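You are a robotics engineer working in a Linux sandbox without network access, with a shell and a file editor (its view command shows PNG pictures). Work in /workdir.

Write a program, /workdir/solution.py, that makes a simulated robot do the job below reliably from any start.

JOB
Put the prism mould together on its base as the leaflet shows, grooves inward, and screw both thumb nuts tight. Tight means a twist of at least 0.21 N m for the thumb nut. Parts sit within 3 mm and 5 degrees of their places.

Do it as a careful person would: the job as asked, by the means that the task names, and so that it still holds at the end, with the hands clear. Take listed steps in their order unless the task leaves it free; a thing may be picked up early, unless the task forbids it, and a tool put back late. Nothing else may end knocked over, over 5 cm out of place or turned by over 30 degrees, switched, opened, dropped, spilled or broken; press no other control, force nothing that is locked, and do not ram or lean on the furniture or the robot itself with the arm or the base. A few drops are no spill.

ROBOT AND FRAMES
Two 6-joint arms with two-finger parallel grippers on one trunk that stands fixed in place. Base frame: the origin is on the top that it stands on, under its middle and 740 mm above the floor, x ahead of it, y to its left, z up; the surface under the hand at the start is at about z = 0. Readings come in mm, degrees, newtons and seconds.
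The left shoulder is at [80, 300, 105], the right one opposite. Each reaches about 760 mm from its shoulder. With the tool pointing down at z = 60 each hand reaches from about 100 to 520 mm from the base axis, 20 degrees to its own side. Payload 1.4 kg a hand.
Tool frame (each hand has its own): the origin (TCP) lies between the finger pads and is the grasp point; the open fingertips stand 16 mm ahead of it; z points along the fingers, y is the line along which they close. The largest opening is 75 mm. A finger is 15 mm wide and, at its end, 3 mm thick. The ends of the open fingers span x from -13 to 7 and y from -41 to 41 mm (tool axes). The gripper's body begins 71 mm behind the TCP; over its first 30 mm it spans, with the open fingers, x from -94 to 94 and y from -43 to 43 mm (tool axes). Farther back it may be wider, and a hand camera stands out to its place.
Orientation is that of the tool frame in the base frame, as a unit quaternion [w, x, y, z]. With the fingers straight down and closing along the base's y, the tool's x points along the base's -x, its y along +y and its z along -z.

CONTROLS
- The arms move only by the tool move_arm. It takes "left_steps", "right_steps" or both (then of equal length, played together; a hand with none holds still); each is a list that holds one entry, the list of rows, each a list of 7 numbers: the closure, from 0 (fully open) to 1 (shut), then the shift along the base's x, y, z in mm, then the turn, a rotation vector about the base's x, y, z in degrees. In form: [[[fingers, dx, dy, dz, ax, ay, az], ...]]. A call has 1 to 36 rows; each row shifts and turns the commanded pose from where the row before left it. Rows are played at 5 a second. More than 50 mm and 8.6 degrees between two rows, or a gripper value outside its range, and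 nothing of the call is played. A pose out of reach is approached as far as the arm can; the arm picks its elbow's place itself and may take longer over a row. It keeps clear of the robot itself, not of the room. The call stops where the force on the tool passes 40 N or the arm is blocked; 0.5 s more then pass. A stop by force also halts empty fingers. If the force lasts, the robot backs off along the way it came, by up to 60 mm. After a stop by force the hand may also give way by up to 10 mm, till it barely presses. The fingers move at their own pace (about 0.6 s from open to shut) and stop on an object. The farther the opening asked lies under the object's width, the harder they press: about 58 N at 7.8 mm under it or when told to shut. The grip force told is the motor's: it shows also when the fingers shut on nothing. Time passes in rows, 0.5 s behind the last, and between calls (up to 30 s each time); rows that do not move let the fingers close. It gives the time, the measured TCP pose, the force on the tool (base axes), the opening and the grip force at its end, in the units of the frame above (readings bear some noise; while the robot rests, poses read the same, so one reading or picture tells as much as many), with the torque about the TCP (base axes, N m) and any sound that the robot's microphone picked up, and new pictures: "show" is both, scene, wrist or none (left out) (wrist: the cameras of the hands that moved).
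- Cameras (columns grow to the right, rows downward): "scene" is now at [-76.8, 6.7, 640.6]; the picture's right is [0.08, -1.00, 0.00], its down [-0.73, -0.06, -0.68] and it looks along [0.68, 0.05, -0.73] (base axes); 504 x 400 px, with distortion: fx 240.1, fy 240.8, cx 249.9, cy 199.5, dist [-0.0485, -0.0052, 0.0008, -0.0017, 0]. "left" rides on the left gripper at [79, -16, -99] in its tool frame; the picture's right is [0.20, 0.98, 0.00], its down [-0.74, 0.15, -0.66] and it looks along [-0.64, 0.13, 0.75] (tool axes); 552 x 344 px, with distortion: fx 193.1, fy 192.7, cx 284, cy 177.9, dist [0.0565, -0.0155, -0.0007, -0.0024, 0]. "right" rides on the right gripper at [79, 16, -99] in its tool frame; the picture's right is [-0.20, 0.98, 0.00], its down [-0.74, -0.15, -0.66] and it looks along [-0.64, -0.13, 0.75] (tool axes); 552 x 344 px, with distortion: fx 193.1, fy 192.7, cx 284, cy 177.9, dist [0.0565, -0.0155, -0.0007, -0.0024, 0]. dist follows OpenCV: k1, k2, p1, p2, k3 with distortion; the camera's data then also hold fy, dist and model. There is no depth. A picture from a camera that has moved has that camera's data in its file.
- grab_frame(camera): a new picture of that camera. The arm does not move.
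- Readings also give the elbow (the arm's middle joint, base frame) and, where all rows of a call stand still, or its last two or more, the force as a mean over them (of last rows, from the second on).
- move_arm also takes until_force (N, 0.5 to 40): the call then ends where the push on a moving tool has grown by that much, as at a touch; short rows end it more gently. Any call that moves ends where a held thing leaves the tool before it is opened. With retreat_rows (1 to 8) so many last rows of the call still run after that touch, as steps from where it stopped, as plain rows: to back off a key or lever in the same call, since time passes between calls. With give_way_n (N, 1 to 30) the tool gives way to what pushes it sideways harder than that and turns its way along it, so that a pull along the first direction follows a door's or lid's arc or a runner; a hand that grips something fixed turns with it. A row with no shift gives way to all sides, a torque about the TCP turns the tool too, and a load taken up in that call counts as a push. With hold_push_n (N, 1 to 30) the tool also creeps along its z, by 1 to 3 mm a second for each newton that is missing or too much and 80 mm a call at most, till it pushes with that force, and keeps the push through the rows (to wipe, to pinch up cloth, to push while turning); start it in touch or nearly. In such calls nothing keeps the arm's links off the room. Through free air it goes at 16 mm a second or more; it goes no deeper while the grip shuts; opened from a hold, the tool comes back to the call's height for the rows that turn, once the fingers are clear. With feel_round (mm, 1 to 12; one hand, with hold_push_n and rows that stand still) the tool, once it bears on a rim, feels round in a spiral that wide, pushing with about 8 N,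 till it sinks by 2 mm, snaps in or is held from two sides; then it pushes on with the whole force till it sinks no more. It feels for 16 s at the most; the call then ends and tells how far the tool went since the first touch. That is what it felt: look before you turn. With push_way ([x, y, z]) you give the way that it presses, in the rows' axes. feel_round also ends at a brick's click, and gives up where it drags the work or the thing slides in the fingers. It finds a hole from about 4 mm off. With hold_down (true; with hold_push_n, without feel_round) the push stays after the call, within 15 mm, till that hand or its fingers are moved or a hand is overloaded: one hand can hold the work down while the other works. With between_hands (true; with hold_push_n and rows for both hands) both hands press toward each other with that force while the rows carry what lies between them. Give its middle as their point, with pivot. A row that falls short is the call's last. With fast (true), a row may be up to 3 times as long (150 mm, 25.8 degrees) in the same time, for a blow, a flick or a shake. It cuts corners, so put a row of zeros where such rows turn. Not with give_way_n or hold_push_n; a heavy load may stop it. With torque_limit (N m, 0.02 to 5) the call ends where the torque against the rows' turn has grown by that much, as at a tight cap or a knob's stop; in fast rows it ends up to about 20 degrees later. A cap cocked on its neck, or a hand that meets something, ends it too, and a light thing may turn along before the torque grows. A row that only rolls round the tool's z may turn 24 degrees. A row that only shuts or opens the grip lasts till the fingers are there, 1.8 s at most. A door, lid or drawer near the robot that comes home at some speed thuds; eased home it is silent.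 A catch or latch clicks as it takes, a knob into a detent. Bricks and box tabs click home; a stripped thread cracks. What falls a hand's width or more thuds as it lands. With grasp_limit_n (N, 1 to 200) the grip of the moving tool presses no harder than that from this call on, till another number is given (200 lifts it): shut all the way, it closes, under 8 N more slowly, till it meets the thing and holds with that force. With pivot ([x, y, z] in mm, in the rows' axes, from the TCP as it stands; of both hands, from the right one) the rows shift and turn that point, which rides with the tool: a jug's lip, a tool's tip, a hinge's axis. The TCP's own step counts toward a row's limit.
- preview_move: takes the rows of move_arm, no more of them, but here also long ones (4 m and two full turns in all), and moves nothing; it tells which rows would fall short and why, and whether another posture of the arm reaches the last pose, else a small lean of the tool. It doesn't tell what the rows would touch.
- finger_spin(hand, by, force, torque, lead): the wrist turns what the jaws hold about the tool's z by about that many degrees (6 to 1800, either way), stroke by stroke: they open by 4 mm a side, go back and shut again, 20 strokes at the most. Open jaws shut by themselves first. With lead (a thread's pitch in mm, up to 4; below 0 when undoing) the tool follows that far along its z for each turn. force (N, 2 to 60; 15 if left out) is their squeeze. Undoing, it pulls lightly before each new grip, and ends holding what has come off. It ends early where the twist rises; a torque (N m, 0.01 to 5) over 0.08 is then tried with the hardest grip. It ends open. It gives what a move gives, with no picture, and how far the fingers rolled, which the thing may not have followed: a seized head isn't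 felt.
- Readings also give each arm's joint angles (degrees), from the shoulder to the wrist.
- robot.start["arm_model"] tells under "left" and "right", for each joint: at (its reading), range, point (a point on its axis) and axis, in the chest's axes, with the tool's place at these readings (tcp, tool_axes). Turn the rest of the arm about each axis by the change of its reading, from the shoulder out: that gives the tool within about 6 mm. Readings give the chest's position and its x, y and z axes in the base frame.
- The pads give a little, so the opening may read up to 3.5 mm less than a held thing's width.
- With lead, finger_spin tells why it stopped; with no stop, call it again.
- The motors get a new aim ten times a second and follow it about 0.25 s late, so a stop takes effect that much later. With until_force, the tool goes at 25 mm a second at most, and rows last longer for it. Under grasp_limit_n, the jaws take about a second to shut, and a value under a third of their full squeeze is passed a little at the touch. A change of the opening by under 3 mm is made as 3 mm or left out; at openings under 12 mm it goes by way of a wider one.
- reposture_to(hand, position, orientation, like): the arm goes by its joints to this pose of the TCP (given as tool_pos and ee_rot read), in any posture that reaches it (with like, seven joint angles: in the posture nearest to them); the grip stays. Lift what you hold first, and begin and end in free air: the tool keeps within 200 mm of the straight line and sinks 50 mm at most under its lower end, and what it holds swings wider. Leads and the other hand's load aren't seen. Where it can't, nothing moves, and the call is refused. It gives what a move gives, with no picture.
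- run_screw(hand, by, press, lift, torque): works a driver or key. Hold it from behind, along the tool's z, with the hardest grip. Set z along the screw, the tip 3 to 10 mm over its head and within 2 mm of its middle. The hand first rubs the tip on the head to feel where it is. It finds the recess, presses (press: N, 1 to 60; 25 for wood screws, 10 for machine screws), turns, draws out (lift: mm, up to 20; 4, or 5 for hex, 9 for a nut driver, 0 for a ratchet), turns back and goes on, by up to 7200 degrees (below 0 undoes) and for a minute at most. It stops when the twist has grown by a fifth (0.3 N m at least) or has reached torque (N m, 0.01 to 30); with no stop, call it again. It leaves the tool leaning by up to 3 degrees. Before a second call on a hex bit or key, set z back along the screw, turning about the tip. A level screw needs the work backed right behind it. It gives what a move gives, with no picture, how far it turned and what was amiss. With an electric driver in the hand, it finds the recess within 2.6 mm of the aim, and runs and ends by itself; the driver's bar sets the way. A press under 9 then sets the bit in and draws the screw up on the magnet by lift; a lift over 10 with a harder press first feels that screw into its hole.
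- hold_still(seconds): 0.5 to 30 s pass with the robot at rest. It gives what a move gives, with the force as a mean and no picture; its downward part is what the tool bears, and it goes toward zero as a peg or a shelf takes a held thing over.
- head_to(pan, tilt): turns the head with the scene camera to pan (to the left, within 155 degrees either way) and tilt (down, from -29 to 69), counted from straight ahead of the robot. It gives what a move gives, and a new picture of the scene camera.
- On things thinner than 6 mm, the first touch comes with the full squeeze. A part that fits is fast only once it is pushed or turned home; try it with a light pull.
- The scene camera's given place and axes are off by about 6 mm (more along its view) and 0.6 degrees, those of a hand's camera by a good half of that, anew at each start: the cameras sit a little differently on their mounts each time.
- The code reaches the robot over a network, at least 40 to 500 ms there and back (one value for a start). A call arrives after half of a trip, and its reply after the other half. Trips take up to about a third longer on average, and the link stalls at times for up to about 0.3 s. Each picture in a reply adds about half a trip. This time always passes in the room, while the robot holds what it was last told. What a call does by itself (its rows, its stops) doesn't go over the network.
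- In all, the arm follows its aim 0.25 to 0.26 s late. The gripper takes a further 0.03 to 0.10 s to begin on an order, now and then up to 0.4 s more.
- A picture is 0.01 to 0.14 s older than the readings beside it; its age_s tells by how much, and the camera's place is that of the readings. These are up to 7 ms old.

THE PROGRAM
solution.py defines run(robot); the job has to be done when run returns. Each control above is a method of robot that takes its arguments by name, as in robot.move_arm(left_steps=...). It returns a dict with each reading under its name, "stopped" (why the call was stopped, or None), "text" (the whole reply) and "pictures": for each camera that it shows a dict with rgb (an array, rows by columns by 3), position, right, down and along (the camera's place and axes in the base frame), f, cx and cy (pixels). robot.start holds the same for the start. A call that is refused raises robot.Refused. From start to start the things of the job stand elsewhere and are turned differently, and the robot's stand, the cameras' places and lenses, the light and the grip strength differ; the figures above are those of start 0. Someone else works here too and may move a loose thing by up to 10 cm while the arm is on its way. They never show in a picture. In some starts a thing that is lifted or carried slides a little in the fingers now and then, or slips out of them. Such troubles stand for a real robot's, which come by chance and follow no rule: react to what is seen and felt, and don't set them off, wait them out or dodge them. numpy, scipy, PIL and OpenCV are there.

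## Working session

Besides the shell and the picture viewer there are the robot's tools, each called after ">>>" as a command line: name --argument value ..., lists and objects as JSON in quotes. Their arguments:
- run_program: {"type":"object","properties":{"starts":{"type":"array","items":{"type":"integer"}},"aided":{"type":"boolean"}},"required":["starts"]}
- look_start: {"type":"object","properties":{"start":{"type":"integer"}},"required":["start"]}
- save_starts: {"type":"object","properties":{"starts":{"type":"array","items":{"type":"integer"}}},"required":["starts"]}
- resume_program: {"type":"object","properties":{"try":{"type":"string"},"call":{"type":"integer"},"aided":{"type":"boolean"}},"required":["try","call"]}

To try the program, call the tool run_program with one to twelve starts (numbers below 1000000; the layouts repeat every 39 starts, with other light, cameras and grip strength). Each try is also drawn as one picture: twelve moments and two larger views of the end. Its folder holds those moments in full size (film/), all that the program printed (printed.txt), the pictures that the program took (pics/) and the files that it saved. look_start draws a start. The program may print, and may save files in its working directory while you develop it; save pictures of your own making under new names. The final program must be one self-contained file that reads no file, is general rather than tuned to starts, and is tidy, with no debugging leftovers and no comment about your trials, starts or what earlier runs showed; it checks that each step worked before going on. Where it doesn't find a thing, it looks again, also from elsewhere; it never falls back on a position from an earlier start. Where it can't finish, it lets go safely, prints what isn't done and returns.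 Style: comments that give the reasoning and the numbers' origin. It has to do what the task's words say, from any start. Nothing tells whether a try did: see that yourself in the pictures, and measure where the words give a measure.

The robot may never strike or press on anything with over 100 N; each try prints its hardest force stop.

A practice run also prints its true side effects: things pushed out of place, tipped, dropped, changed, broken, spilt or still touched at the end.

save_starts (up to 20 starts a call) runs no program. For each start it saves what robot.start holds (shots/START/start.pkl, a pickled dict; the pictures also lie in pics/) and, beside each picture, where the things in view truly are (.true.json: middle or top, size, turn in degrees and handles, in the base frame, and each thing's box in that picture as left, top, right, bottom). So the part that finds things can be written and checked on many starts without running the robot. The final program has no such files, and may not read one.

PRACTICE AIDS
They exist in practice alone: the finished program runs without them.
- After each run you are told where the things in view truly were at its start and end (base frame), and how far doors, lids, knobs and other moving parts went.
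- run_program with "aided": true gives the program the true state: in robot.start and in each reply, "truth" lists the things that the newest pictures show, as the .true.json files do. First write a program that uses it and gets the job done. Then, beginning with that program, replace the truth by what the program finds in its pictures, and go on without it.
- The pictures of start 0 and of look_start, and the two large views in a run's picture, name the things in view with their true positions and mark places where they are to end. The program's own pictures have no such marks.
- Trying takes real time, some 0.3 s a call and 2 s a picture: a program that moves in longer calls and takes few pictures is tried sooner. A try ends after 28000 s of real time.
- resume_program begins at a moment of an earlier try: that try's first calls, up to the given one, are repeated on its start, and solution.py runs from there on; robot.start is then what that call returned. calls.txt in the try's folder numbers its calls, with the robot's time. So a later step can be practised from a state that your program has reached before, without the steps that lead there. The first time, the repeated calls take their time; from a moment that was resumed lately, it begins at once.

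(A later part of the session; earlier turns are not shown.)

```bash
cd /workdir; ls; wc -l src/*.py; cat build.sh; cat src/a_geometry.py src/b_shapes.py
```

```text
__pycache__
build.sh
collect.py
dev.py
devrun.py
ds.py
dv.py
ef.py
ev.py
exp.py
kin.py
main.py
mock.py
mock2.py
mods.py
off.py
old
ov.py
pics
probe.py
runs
sh.py
shots
solution.py
src
start0
t1.py
t10.py
t11.py
t12.py
t2.py
t20.py
t21.py
t22.py
t3.py
t4.py
t5.py
t6.py
t7.py
t8.py
t9.py
tl.py
v
z.py
   79 src/a_geometry.py
  196 src/b_shapes.py
  336 src/c_vision.py
   90 src/ca_search.py
  296 src/d_arm.py
  542 src/f_job.py
 1539 total
cd /workdir/src && cat $(LC_ALL=C ls *.py) > /workdir/main.py
"""Assembles the prism mould: end plates, walls, hopper, collars, thumb nuts (the leaflet's order).

The parts fit with about 1.5 mm of lead-in, while the arms' readings are off by several
millimetres and degrees. So one Kalman filter holds the errors of both arms and cameras and the
pose of every part, and each picture corrects it by matching the parts' edges. All moves are
planned in that corrected frame. Units are mm and degrees throughout.
"""
import itertools
from collections import namedtuple
from functools import partial

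import cv2
import numpy as np
from scipy.spatial import ConvexHull
from scipy.spatial.transform import Rotation

RAD = np.pi / 180
inv = np.linalg.inv
norm = np.linalg.norm


class Trouble(Exception):
    """A step has not worked; the message says what was seen or felt."""


# ---------------------------------------------------------------------------- rigid motions

def turn(vector):
    """Rotation matrix (or a stack of them) of a rotation vector in degrees."""
    return Rotation.from_rotvec(np.array(vector, float), degrees=True).as_matrix()


def turn_vector(matrix):
    return Rotation.from_matrix(matrix).as_rotvec(degrees=True)


def pose(position=(0, 0, 0), rotation=np.eye(3)):
    T = np.eye(4)
    T[:3, :3], T[:3, 3] = rotation, position
    return T


def upright(x=0.0, y=0.0, z=0.0, yaw=0.0):
    return pose((x, y, z), turn((0, 0, yaw)))


def yaw_of(T):
    return np.arctan2(T[1, 0], T[0, 0]) / RAD


def carry(T, points):
    return np.asarray(points) @ T[:3, :3].T + T[:3, 3]


def nudge(T, step):
    """T shifted by step[:3] and turned about its own origin by step[3:], in its parent's axes."""
    return pose(T[:3, 3] + step[:3], turn(step[3:]) @ T[:3, :3])


def step_between(A, B):
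    """The step for which nudge(A, step) is B."""
    return np.r_[B[:3, 3] - A[:3, 3], turn_vector(B[:3, :3] @ A[:3, :3].T)]


def lifted(T, height):
    return upright(z=height) @ T


def twist_map(origin, axes=np.eye(3)):
    """Maps a small step about `origin`, in `axes`, to the same motion about the world's origin."""
    return np.block([[axes, np.cross(origin, axes.T).T * RAD], [np.zeros((3, 3)), axes]])


def corners(xs, ys, zs):
    return np.array(list(itertools.product(xs, ys, zs)), float)


FINGERS_DOWN = pose(rotation=np.diag([-1.0, 1.0, -1.0]))


# ---------------------------------------------------------------------------- the parts' shapes
# Sizes were measured by fitting these edges to hand-camera pictures. Each part's origin is the
# middle of its underside.

BASE_SIZE = 107.5, 135.0        # half its length and width
BASE_TOP = 10.0         # thickness of the base plate
FENCE_TOP = 20.0        # top of the holders that take the end plates
WALL_HEIGHT = 40.0      # of walls and end plates alike
STUD_Y, STUD_TOP = 118.0, 102.0
PLATE_Y = 86.0          # middle of the holders' slots
GROOVES = (-75.0, -25.0, 25.0, 75.0)
HOPPER_HEIGHT, EAR_HEIGHT = 28.0, 8.0
COLLAR_HEIGHT, NUT_HEIGHT = 24.0, 16.0
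THREAD, PITCH = 8.0, 1.25       # a nut slides down the stud's plain tip and has this far left to be screwed
TRAY_FLOOR = 4.0

# How a picture changes across an edge, going into the part: (brighter, greener, bluer).
ANY, BRIGHTER, DARKER = (0, 0, 0), (1, 0, 0), (-1, 0, 0)
LESS_GREEN, BLUER = (0, -1, 0), (0, 0, 1)
UP, NONE = (0, 0, 1), (0, 0, 0)


class Shape:
    """A part as points along its visible edges, and as boxes that hide what lies behind them."""
    SPACING = 2.0

    def __init__(self, slack):
        self._rows, self.boxes = [], []
        self.slack = slack      # how far its edges may seem off, as their chamfers catch the light

    def line(self, a, b, change=ANY, inward=NONE, face=NONE, radius=0.0):
        """An edge seen only from the side of `face`; with a radius, a cylinder's outline."""
        a, b = np.array(a, float), np.array(b, float)
        n = max(1, int(round(norm(b - a) / self.SPACING)))
        edge = self._rows[-1][-1] + 1 if self._rows else 0
        for u in (np.arange(n) + 0.5) / n:
            self._rows.append([*(a + u * (b - a)), *((b - a) / n), *inward, *face, *change, radius, edge])

    def rim(self, points, z, change, skip=()):
        """The edges of a level face that lies to the left of the closed chain `points`."""
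        points = np.c_[points, np.full(len(points), z)]
        for i, (a, b) in enumerate(zip(points, np.roll(points, -1, 0))):
            if i not in skip:
                self.line(a, b, change, np.cross(UP, b - a) / norm(b - a), UP)

    def rectangle(self, xs, ys, z, change, hole=False, skip=()):
        (x0, x1), (y0, y1) = sorted(xs), sorted(ys)
        self.rim([(x0, y0), (x1, y0), (x1, y1), (x0, y1)][::-1 if hole else 1], z, change, skip)

    def circle(self, y, z, radius, change, hole=False, sides=12, skip=()):
        angles = np.arange(sides) * 2 * np.pi / sides * (-1 if hole else 1)
        radius *= 2 / (1 + np.cos(np.pi / sides))       # the chords straddle the circle
        self.rim(np.c_[radius * np.cos(angles), y + radius * np.sin(angles)], z, change, skip)

    def foot(self, x, y, z=0.0):
        """The lower edges of a block with half sizes x and y."""
        for s in (1, -1):
            self.line((-x, s * y, z), (x, s * y, z), face=(0, s, 0))
            self.line((s * x, -y, z), (s * x, y, z), face=(s, 0, 0))

    def cylinder(self, y, z0, z1, radius):
        for r in (radius, -radius):
            self.line((0, y, z0), (0, y, z1), radius=r)

    def solid(self, xs, ys, zs):
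        self.boxes.append(np.sort(np.array([xs, ys, zs], float).T, 0))

    def finish(self, period=180):
        """`period` is the turn after which it looks the same from above."""
        rows, self.period = np.array(self._rows), period
        self.point, self.along, self.inward, self.face, self.change = np.split(rows[:, :15], 5, 1)
        self.radius, self.edge = rows[:, 15], rows[:, 16].astype(int)
        self.boxes = np.array(self.boxes).reshape(-1, 2, 3)
        self.top = np.flatnonzero(self.point[:, 2] == self.point[0, 2])      # the rim of the face drawn first
        return self


def base_shape():
    s = Shape(0.2)
    s.rectangle((-107.1, 107.1), (-134.3, 134.3), BASE_TOP, LESS_GREEN)
    s.solid((-107.5, 107.5), (-135, 135), (0, BASE_TOP))
    for v in (1, -1):
        s.cylinder(v * STUD_Y, 12, 74, 4.0)
        s.cylinder(v * STUD_Y, 84, 100.5, 3.85)
        s.circle(v * STUD_Y, 102.4, 3.0, ANY, sides=8)
        s.solid((-2.8, 2.8), (v * STUD_Y - 2.8, v * STUD_Y + 2.8), (BASE_TOP, STUD_TOP))
        for u in (1, -1):       # a holder: inner fence, outer fence, end stop
            s.rectangle((u * 83.6, u * 103.2), (v * 73.55, v * 78.15), FENCE_TOP, BRIGHTER)
            s.rectangle((u * 70.1, u * 103.2), (v * 94.0, v * 98.5), FENCE_TOP, BRIGHTER)
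            s.rectangle((u * 96.9, u * 101.6), (v * 79.5, v * 93), FENCE_TOP, BRIGHTER, skip=(0, 2))
            for x, ys in ((84, (73, 79)), (70.5, (93, 99.5)), (96, (79, 93))):
                s.solid((u * x, u * 103.5), (v * ys[0], v * ys[1]), (BASE_TOP, FENCE_TOP))
    return s.finish()


def plate_shape():
    """The grooves are on the -y side, 11 wide and 4 deep, and flare out at the top."""
    s = Shape(0.15)
    top = [(94.8, 6), (-94.8, 6), (-94.8, -6)]
    for x in GROOVES:
        top += [(x - 6.8, -6), (x - 6.8, -1.75), (x + 6.8, -1.75), (x + 6.8, -6)]
    s.rim(top + [(94.8, -6)], WALL_HEIGHT, BRIGHTER)
    s.solid((-95, 95), (-2, 6), (0, WALL_HEIGHT))
    s.line((-95, 6, 0), (95, 6, 0), face=(0, 1, 0))
    lands = np.r_[-95, np.add.outer(GROOVES, (-5.4, 5.4)).ravel(), 95].reshape(-1, 2)
    for x0, x1 in lands:
        s.solid((x0, x1), (-6, 0), (0, WALL_HEIGHT - 2.5))
        s.line((x0, -6, 0), (x1, -6, 0), face=(0, -1, 0))
        for x in (x0, x1):
            s.line((x, -6, 2), (x, -6, 36), face=(0, -1, 0))
    for x in (-95, 95):
        s.line((x, 6, 2), (x, 6, 38), face=(0, 1, 0))
    return s.finish()


def wall_shape():
    s = Shape(0.35)
    s.rectangle((-82.7, 82.7), (-4.25, 4.25), WALL_HEIGHT, BRIGHTER)
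    s.foot(83.5, 5)
    for x, y, _ in corners((-83.5, 83.5), (-5, 5), [0]):
        s.line((x, y, 2), (x, y, 38))
    s.solid((-83.5, 83.5), (-5, 5), (0, WALL_HEIGHT))
    return s.finish()


def hopper_shape():
    """A frame of 5 mm walls with two dividers along y, and an ear for each stud."""
    s = Shape(0.12)
    s.rectangle((-75, 75), (-85, 85), HOPPER_HEIGHT, BLUER)
    for xs in ((-70, -27.5), (-22.5, 22.5), (27.5, 70)):
        s.rectangle(xs, (-80, 80), HOPPER_HEIGHT, BLUER, hole=True)
    for v in (1, -1):
        s.solid((v * 70, v * 75), (-85, 85), (0, HOPPER_HEIGHT))
        s.solid((v * 22.5, v * 27.5), (-85, 85), (0, HOPPER_HEIGHT))
        s.solid((-75, 75), (v * 80, v * 85), (0, HOPPER_HEIGHT))
        s.solid((-13, 13), (v * 85, v * 130), (0, EAR_HEIGHT))
        s.circle(v * STUD_Y, EAR_HEIGHT, 4.65, BLUER, hole=True, sides=10)
        s.circle(v * STUD_Y, EAR_HEIGHT, 14, BLUER, skip=range(7, 11) if v > 0 else range(1, 5))
        s.line((v * 75, -85, 0), (v * 75, 85, 0), BLUER, (0, 0, 1), (v, 0, 0))
        for u in (1, -1):
            s.line((u * 13, v * 86, EAR_HEIGHT), (u * 13, v * 110, EAR_HEIGHT), BLUER, (-u, 0, 0), UP)
            s.line((u * 13, v * 85, 0), (u * 75, v * 85, 0), BLUER, (0, 0, 1), (0, v, 0))
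    return s.finish()


def ring_shape(radius, bore, height, hub=0.0):
    """A collar, or a nut, whose wide head stands on a hub that can't be seen from above."""
    s = Shape(0.15)
    s.circle(0, height, radius, BRIGHTER, sides=16)
    s.circle(0, height, bore, BRIGHTER, hole=True, sides=10)
    if not hub:
        s.cylinder(0, 1, height - 1, radius)
    for a in np.arange(16) * 22.5:
        out, side, up = turn((0, 0, a)).T
        s.line(radius * (0.99 * out - 0.2 * side) + hub * up, radius * (0.99 * out + 0.2 * side) + hub * up, face=out)
    for a in (25 * RAD, 45 * RAD, 65 * RAD):
        x, y = radius * np.cos(a), radius * np.sin(a)
        s.solid((-x, x), (-y, y), (hub, height))
    return s.finish(1)


SHAPES = {'base': base_shape(), 'plate': plate_shape(), 'wall': wall_shape(), 'hopper': hopper_shape(),
          'collar': ring_shape(11.0, 4.55, COLLAR_HEIGHT), 'nut': ring_shape(13.8, 4.2, NUT_HEIGHT, 5.15)}

# A finger is a wedge. In tool axes, with y counted outward from its pad: the chain of its outer
# front edge from the tip back, and the edge of the pad that lies away from the camera.
FINGER_FRONT = np.array([(6.35, 3.03, 13.42), (6.63, 7.5, -12.37), (6.8, 24.98, -54.55), (6.35, 25.22, -61.87)])
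FINGER_BACK = np.array([(-8.18, -0.34, 11.34), (-56.4, 2.63, -42.4)])
FINGER_TIP = np.array([8.17, -0.31, 14.53])
FULL_OPENING = 75.0


def finger_shape(camera_side):
    """The outline of the fully open fingers; it shows the filter where the camera sits."""
    s = Shape(0.0)
    for v in (1, -1):
        tip, *front, back0, back1 = (np.vstack([FINGER_TIP, FINGER_FRONT, FINGER_BACK])
                                     + (0, FULL_OPENING / 2, 0)) * (1, v, 1)
        for a, b in list(zip(front, front[1:]))[:3 if v == camera_side else 2]:
            s.line(a + 0.1 * (b - a), a + 0.87 * (b - a), DARKER, (0, -v, 0))
        s.line(back0 + 0.05 * (back1 - back0), back0 + 0.7 * (back1 - back0), DARKER, (0, v, 0))
        s.line(tip, front[0], DARKER, (0, 0, -1))
    return s.finish()


def gripper_pieces(opening):
    """Convex pieces that enclose the fingers, their carriages and the gripper's body."""
    w = opening / 2
    pieces = [corners((-94, -6), (-45, 45), (-70, -95)), corners((-70, 7), (-w - 26, w + 26), (-61, -72))]
    for v in (1, -1):
        tip, knee, shoulder, root = (corners((7, back), (v * w, v * (w + thick)), [z]) for back, thick, z in
                                     ((-8, 3, 16), (-29, 7.5, -12), (-66, 25, -54), (-70, 25, -62)))
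        pieces += [np.vstack([tip, knee]), np.vstack([knee, shoulder, root])]
    return pieces
```

```bash
cd /workdir; cat src/c_vision.py
```

```text
# ---------------------------------------------------------------------------- the filter

class Belief:
    """Mean and covariance of everything that is not known exactly."""

    def __init__(self):
        self.x, self.P = np.zeros(0), np.zeros((0, 0))

    def add(self, sigmas):
        n, k = len(self.x), len(sigmas)
        self.x, self.P = np.r_[self.x, np.zeros(k)], np.pad(self.P, (0, k))
        self.loosen(slice(n, n + k), sigmas)
        return slice(n, n + k)

    def loosen(self, slot, sigmas, keep=1.0):
        """Keeps that share of what is known about `slot` and adds new doubt."""
        self.x[slot] *= keep
        self.P[slot, :] *= keep
        self.P[:, slot] *= keep
        self.P[slot, slot] += np.diag(np.square(sigmas))

    def posterior(self, H, weight, value):
        """Mean and covariance if H @ (x - self.x) were measured as `value`."""
        HW = H.T * weight
        P = np.linalg.solve(np.eye(len(self.x)) + self.P @ (HW @ H), self.P)
        return self.x + P @ (HW @ value), (P + P.T) / 2


class Thing:
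    """A part or camera with an uncertain pose in its parent: the world (None), a hand or the base."""

    def __init__(self, belief, kind, anchor, sigmas, parent=None, shape=None):
        self.belief, self.kind, self.anchor, self.parent = belief, kind, anchor, parent
        self.shape = shape or SHAPES.get(kind)
        self.slot = belief.add(sigmas)
        self.match, self.marks = 0.0, 0     # how well and with how many points the last picture showed it

    def frame(self, x):
        """Its pose in the world for state x, and how that moves with x (as a twist at the origin)."""
        above, G = self.parent.frame(x) if self.parent else (np.eye(4), np.zeros((6, len(x))))
        T = above @ nudge(self.anchor, x[self.slot])
        G[:, self.slot] += twist_map(T[:3, 3], above[:3, :3])
        return T, G

    @property
    def pose(self):
        return self.frame(self.belief.x)[0]

    @property
    def local(self):
        return nudge(self.anchor, self.belief.x[self.slot])

    def put(self, anchor, sigmas, parent=None):
        """Forgets the old pose for a new one."""
        self.anchor, self.parent = anchor, parent
        self.belief.loosen(self.slot, sigmas, keep=0)

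    def hand_over(self, parent, sigmas):
        """Lets it ride with a new parent from here on, keeping what is known of their relation."""
        b = self.belief
        T, G = self.frame(b.x)
        above, G_above = parent.frame(b.x) if parent else (np.eye(4), 0)
        F = np.eye(len(b.x))
        F[self.slot] = inv(twist_map(T[:3, 3], above[:3, :3])) @ (G - G_above)
        b.P, b.x[self.slot] = F @ b.P @ F.T, 0
        self.anchor, self.parent = inv(above) @ T, parent
        b.loosen(self.slot, sigmas)

    def constrain(self, local, sigmas):
        """Tells the filter that contact holds it at this pose in its parent, to within `sigmas`."""
        b = self.belief
        b.x, b.P = b.posterior(np.eye(len(b.x))[self.slot], np.power(sigmas, -2.0), step_between(self.local, local))


# ---------------------------------------------------------------------------- matching edges

def hidden_by(boxes, eye, points):
    """Which points lie behind one of the boxes (shrunk a little, so that their own edges show)."""
    rays = points - eye
    rays = 1 / np.where(np.abs(rays) < 1e-9, 1e-9, rays)[:, None]
    t0, t1 = (boxes[:, 0] + 0.45 - eye) * rays, (boxes[:, 1] - 0.45 - eye) * rays
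    enter, leave = np.minimum(t0, t1).max(2), np.maximum(t0, t1).min(2)
    return ((enter < leave) & (enter < 1) & (leave > 0)).any(1)


def channels_of(rgb):
    r, g, b = cv2.split(cv2.GaussianBlur(rgb.astype(np.float32), (0, 0), 0.5))
    return np.dstack([(r + g + b) / 3, 2 * g - r - b, b - r])


def edge_strength(gradient, change, other=0.35):
    """The expected change counts in full; any other change counts less, since light varies."""
    size = norm(gradient, axis=-1)
    return np.where(change.any(-1), np.maximum((gradient * change).sum(-1), other * size), size)


class EdgeMaps(dict):
    """By (sector, *change): a map, 0 to 1, of the edges whose normal points into that sixteenth of the circle."""

    def __init__(self, channels, blocked, other=0.35):
        smooth = cv2.GaussianBlur(channels, (0, 0), 0.8)
        self.du, self.dv, self.blocked = cv2.Sobel(smooth, -1, 1, 0) / 4, cv2.Sobel(smooth, -1, 0, 1) / 4, blocked
        self.other = other

    def __missing__(self, key):
        sector, *change = key
        c, s = np.float32([np.cos(sector * np.pi / 8), np.sin(sector * np.pi / 8)])
        across, along = c * self.du + s * self.dv, c * self.dv - s * self.du
        clear = np.maximum(edge_strength(across, np.float32(change), self.other) - norm(along, axis=2), 0)
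        self[key] = cv2.dilate(clear ** 2 / (clear ** 2 + 50) * (self.blocked == 0), np.ones((3, 3)))
        return self[key]


def sectors(normals):
    return np.round(np.arctan2(normals[:, 1], normals[:, 0]) / (np.pi / 8)).astype(int) % 16


class Marks:
    """The edge points that a picture should show: owner, edge, world point, pixel, normal, change."""

    def __init__(self, **columns):
        self.__dict__.update(columns)

    def __len__(self):
        return len(self.owner)

    def only(self, which):
        return Marks(**{name: column[which] for name, column in vars(self).items()})


Fit = namedtuple('Fit', 'x P marks trust score')


class View:
    """One picture, with the camera that took it and the things that may be in it."""

    def __init__(self, picture, camera, things):
        self.camera, self.things, self.belief = camera, things, camera.belief
        self.focal = np.array([picture['f'], picture['fy']])
        self.centre = np.array([picture['cx'], picture['cy']]) - 0.5    # pixel centres are integers here
        self.dist = picture['dist']
        self.rgb = picture['rgb']
        self.channels = channels_of(self.rgb)
        self.blocked = np.zeros(self.rgb.shape[:2], np.uint8)
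        self.maps = EdgeMaps(self.channels, self.blocked)

    def project(self, points):
        """Pixels of points in camera axes; those far outside the lens model land off the picture."""
        depth = np.maximum(points[..., 2], 1e-3)
        x, y = points[..., 0] / depth, points[..., 1] / depth
        k1, k2, p1, p2, _ = self.dist
        r = np.minimum(x * x + y * y, 3.6)
        gain = 1 + r * (k1 + r * k2)
        u, v = x * gain + 2 * p1 * x * y + p2 * (r + 2 * x * x), y * gain + p1 * (r + 2 * y * y) + 2 * p2 * x * y
        return np.clip(np.stack([u, v], -1), -20, 20) * self.focal + self.centre

    def block(self, points, margin):
        """Leaves out the part of the picture that a convex piece (in camera axes) covers."""
        outline = cv2.convexHull(self.project(points).round().astype(np.int32))
        cv2.fillConvexPoly(self.blocked, outline, 1)
        cv2.polylines(self.blocked, [outline], True, 1, 2 * margin + 1)

    def free(self, pixels):
        height, width = self.blocked.shape
        u, v = np.moveaxis(pixels.round().astype(int), -1, 0)
        inside = (u > 3) & (u < width - 4) & (v > 4) & (v < height - 4)
        return inside & (self.blocked[v.clip(0, height - 1), u.clip(0, width - 1)] == 0)

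    def marks(self, wanted, x, spacing=3.0):
        """The visible edge points of the wanted things for state x, about `spacing` pixels apart."""
        eye = self.camera.frame(x)[0]
        poses = {thing: thing.frame(x)[0] for thing in {*self.things, *wanted}}
        columns = []
        for i, thing in enumerate(wanted):
            s, T = thing.shape, inv(eye) @ poses[thing]
            sight = inv(T)[:3, 3] - s.point
            side = np.cross(s.along, sight)
            side /= norm(side, axis=1, keepdims=True) + 1e-9
            level = np.cross(side, s.along) / norm(s.along, axis=1, keepdims=True)
            sine = np.minimum(np.abs(s.radius) / ((sight * level).sum(1) + 1e-9), 0.99)[:, None]
            point = s.point + s.radius[:, None] * side * np.sqrt(1 - sine ** 2) + np.abs(s.radius)[:, None] * sine * level
            pixel = self.project(carry(T, point))
            along = self.project(carry(T, point + s.along)) - pixel
            length = norm(along, axis=1) + 1e-9
            normal = along[:, ::-1] * (-1, 1) / length[:, None]
            normal[((self.project(carry(T, point + 0.1 * s.inward)) - pixel) * normal).sum(1) < 0] *= -1
            keep = ~s.face.any(1) | ((s.face * sight).sum(1) > 0.08 * norm(sight, axis=1))
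            keep &= np.arange(len(pixel)) * 0.618 % 1 < length / spacing      # thins them out evenly
            if thing.kind != 'fingers':
                keep &= self.free(pixel)
            # Edges against the floor have shadows and mirror images beside them.
            slack = np.hypot(0.2, (s.slack + 0.25 * ~s.change.any(1) * (s.radius == 0)) * self.focal[0] / norm(sight, axis=1))
            columns.append([c[keep] for c in (np.full(len(pixel), i), s.edge + 1000 * i,
                                              carry(poses[thing], point), pixel, normal, s.change, slack)])
        m = Marks(**dict(zip(('owner', 'edge', 'point', 'pixel', 'normal', 'change', 'slack'),
                             map(np.concatenate, zip(*columns)))))
        for thing in self.things:
            back = inv(poses[thing])
            m = m.only(~hidden_by(thing.shape.boxes, carry(back, eye[:3, 3]), carry(back, m.point)))
        return m

    def slopes(self, wanted, m, x):
        """How far each mark moves along its normal, in pixels, per unit of the state."""
        eye, G_eye = self.camera.frame(x)
        g = np.stack([((self.project(carry(inv(eye), m.point + 0.01 * e)) - m.pixel) * m.normal).sum(1) / 0.01
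                      for e in np.eye(3)], 1)
        rows, H = np.c_[g, np.cross(m.point, g) * RAD], np.zeros((len(m), len(x)))
        for i, thing in enumerate(wanted):
            H[m.owner == i] = rows[m.owner == i] @ (thing.frame(x)[1] - G_eye)
        return H

    def edges(self, m, reach):
        """Offsets and strengths of the four clearest edges along each mark's normal."""
        offsets = np.arange(-reach - 1.5, reach + 1.6, 0.5)
        profile = 0
        for k in (-1, 0, 1):
            at = m.pixel[:, None] + offsets[:, None] * m.normal[:, None] + k * (m.normal[:, None, ::-1] * (-1, 1))
            profile += cv2.remap(self.channels, at.astype(np.float32), None, cv2.INTER_CUBIC,
                                 borderMode=cv2.BORDER_REPLICATE) / 3
        g = edge_strength((profile[:, 4:] + profile[:, 3:-1] - profile[:, 1:-3] - profile[:, :-4]) / 3,
                          m.change[:, None])
        before, here, after = g[:, :-2], g[:, 1:-1], g[:, 2:]
        peak = np.where((here > before) & (here >= after) & (here > 2), here, 0)
        where = offsets[3:-3] + np.clip(0.25 * (before - after) / np.minimum(before - 2 * here + after, -1e-6), -1, 1)
        best = np.argsort(-peak, 1)[:, :4]
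        return np.take_along_axis(where, best, 1), np.take_along_axis(peak, best, 1)

    def fit(self, wanted, x, reaches):
        """Pulls the things' edges onto the picture's, from ever closer, starting at state x."""
        b = self.belief
        for reach in reaches:
            m = self.marks(wanted, x)
            if not len(m):
                return Fit(b.x, b.P, m, np.zeros(0), 0.0)
            H, start, each = self.slopes(wanted, m, x), x, np.arange(len(m))
            offset, strength = self.edges(m, reach)
            merit = strength ** 2 / (strength ** 2 + 25) * (strength / (strength.max(1, keepdims=True) + 1e-6)) ** 0.7
            for width in (reach / 2, reach / 3, reach / 3.5):
                score = merit * np.exp(-0.5 * ((offset - (H @ (x - start))[:, None]) / width) ** 2)
                pick = score.argmax(1)
                trust = score[each, pick] / (score[each, pick] + 0.1)
                # A point is good to 0.3 px, but a whole edge can be off by its slack, however long it is.
                weight = trust / (0.3 ** 2 + m.slack ** 2 * np.bincount(m.edge, trust)[m.edge]) / max(1, width) ** 2
                value = offset[each, pick] + H @ (start - b.x)
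                x, P = b.posterior(H, weight, value)
        moved = H @ (x - b.x)
        surprise = moved * weight @ (value - moved)     # the squared distance from the belief, in its sigmas
        return Fit(x, P, m, trust, (trust - 0.3).sum() - 0.25 * surprise)

    def guesses(self, group, count):
        """States to start a fit from: the best of a grid over what is most in doubt. Also that doubt in pixels."""
        b = self.belief
        m = self.marks(group, b.x)
        m = m.only(slice(None, None, 1 + len(m) // 250))
        if len(m) < 8:
            return [b.x], 0.0
        values, vectors = np.linalg.eigh(b.P)
        root = vectors * np.sqrt(np.maximum(values, 0))
        slopes = self.slopes(group, m, b.x) @ root
        ways = np.linalg.svd(slopes, full_matrices=False)[2][:4]
        # Sliding along a bar moves only a few marks, so the spread is taken from those that move most.
        spread = np.percentile(np.abs(slopes @ ways.T), 92, axis=0) + 1e-6
        if spread.max() < 1.2:
            return [b.x], spread.max()
        pitch = 2.0
        while np.prod(2 * (3 * spread // pitch) + 1) > 12000:
            pitch *= 1.15
        grid = np.array(list(itertools.product(*(np.arange(-n, n + 1) for n in 3 * spread // pitch))))
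        grid = grid[norm(grid * pitch / spread, axis=1) < 3.6]
        steps = grid * pitch / spread @ ways @ root.T

        eye, G_eye = self.camera.frame(b.x)
        pivot = m.point.mean(0)
        move = steps @ (inv(twist_map(pivot)) @ (group[0].frame(b.x)[1] - G_eye)).T
        moved = (m.point - pivot) @ turn(move[:, 3:]).transpose(0, 2, 1) + pivot + move[:, None, :3]
        u, v = np.moveaxis(self.project(carry(inv(eye), moved)).round().astype(int), -1, 0)
        u, v = u.clip(0, self.rgb.shape[1] - 1), v.clip(0, self.rgb.shape[0] - 1)
        sector = sectors(m.normal)
        groups, group = np.unique(np.c_[np.where(m.change.any(1), sector, sector % 8), m.change], axis=0, return_inverse=True)
        score = np.zeros(len(steps))
        for k, key in enumerate(groups):
            near = cv2.GaussianBlur(self.maps[tuple(key)], (0, 0), 0.7 * pitch)
            score += near[v[:, group.ravel() == k], u[:, group.ravel() == k]].sum(1)
        chosen = []
        for _ in range(count):
            chosen.append(score.argmax())
            score[np.abs(grid - grid[chosen[-1]]).max(1) < 2.5] = -1
        return [b.x + steps[k] for k in dict.fromkeys(chosen)], spread.max()

    def best_fit(self, group):
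        starts, doubt = self.guesses(group, 5)
        reaches = (8, 5, 3, 2) if doubt > 12 else (5, 3, 2) if doubt > 1.2 else (3, 2)
        return max((self.fit(group, x, reaches) for x in starts), key=lambda fit: fit.score)

    def face(self, thing):
        """Turns a thing end for end if it fits the picture better that way; gives whether it did."""
        anchor = thing.anchor
        score = self.best_fit([thing]).score
        thing.anchor = anchor @ upright(yaw=180)
        other = self.best_fit([thing]).score
        print('      face', round(score, 1), round(other, 1))
        if other <= score:
            thing.anchor = anchor
        return other > score

    def correct(self, groups, jolts=(), enough=0.45):
        """Corrects the belief by the groups of things whose edges are found; gives the things in these.

        A group moves with its first thing. `jolts` tells, for such things as may have been pushed or
        have slid, by how much that might be.
        """
        b, found = self.belief, []
        x, P = b.x.copy(), b.P.copy()
        # Which edge is which gets settled group by group, best seen first; then all count together.
        for group in sorted(groups, key=lambda g: -len(self.marks(g, x)) * (1 + 3 * (g[0].kind == 'base'))):
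            first = group[0]
            fit, jolt = self.best_fit(group), np.zeros(6)
            if first in jolts:
                calm = b.P.copy()
                b.loosen(first.slot, jolts[first])
                other, b.P = self.best_fit(group), calm
                if other.score > fit.score + 3 + 0.02 * len(fit.marks):
                    print('      jolt', first.kind, other.x[first.slot] - b.x[first.slot], round(fit.score, 1), round(other.score, 1))
                    fit, jolt = other, jolts[first]
            for i, thing in enumerate(group):
                trust = fit.trust[fit.marks.owner == i]
                thing.marks, thing.match = len(trust), trust.sum() / max(len(trust), 1)
            if len(fit.marks) >= 12 and fit.trust.mean() > enough:
                found += group
                b.x, b.P = fit.x.copy(), fit.P.copy()
                P[first.slot, first.slot] += np.diag(np.square(jolt))
        start, b.x, b.P = b.x, x, P
        if found:
            b.x, b.P = self.fit(found, start, (2.5, 2))[:2]
        return found
```

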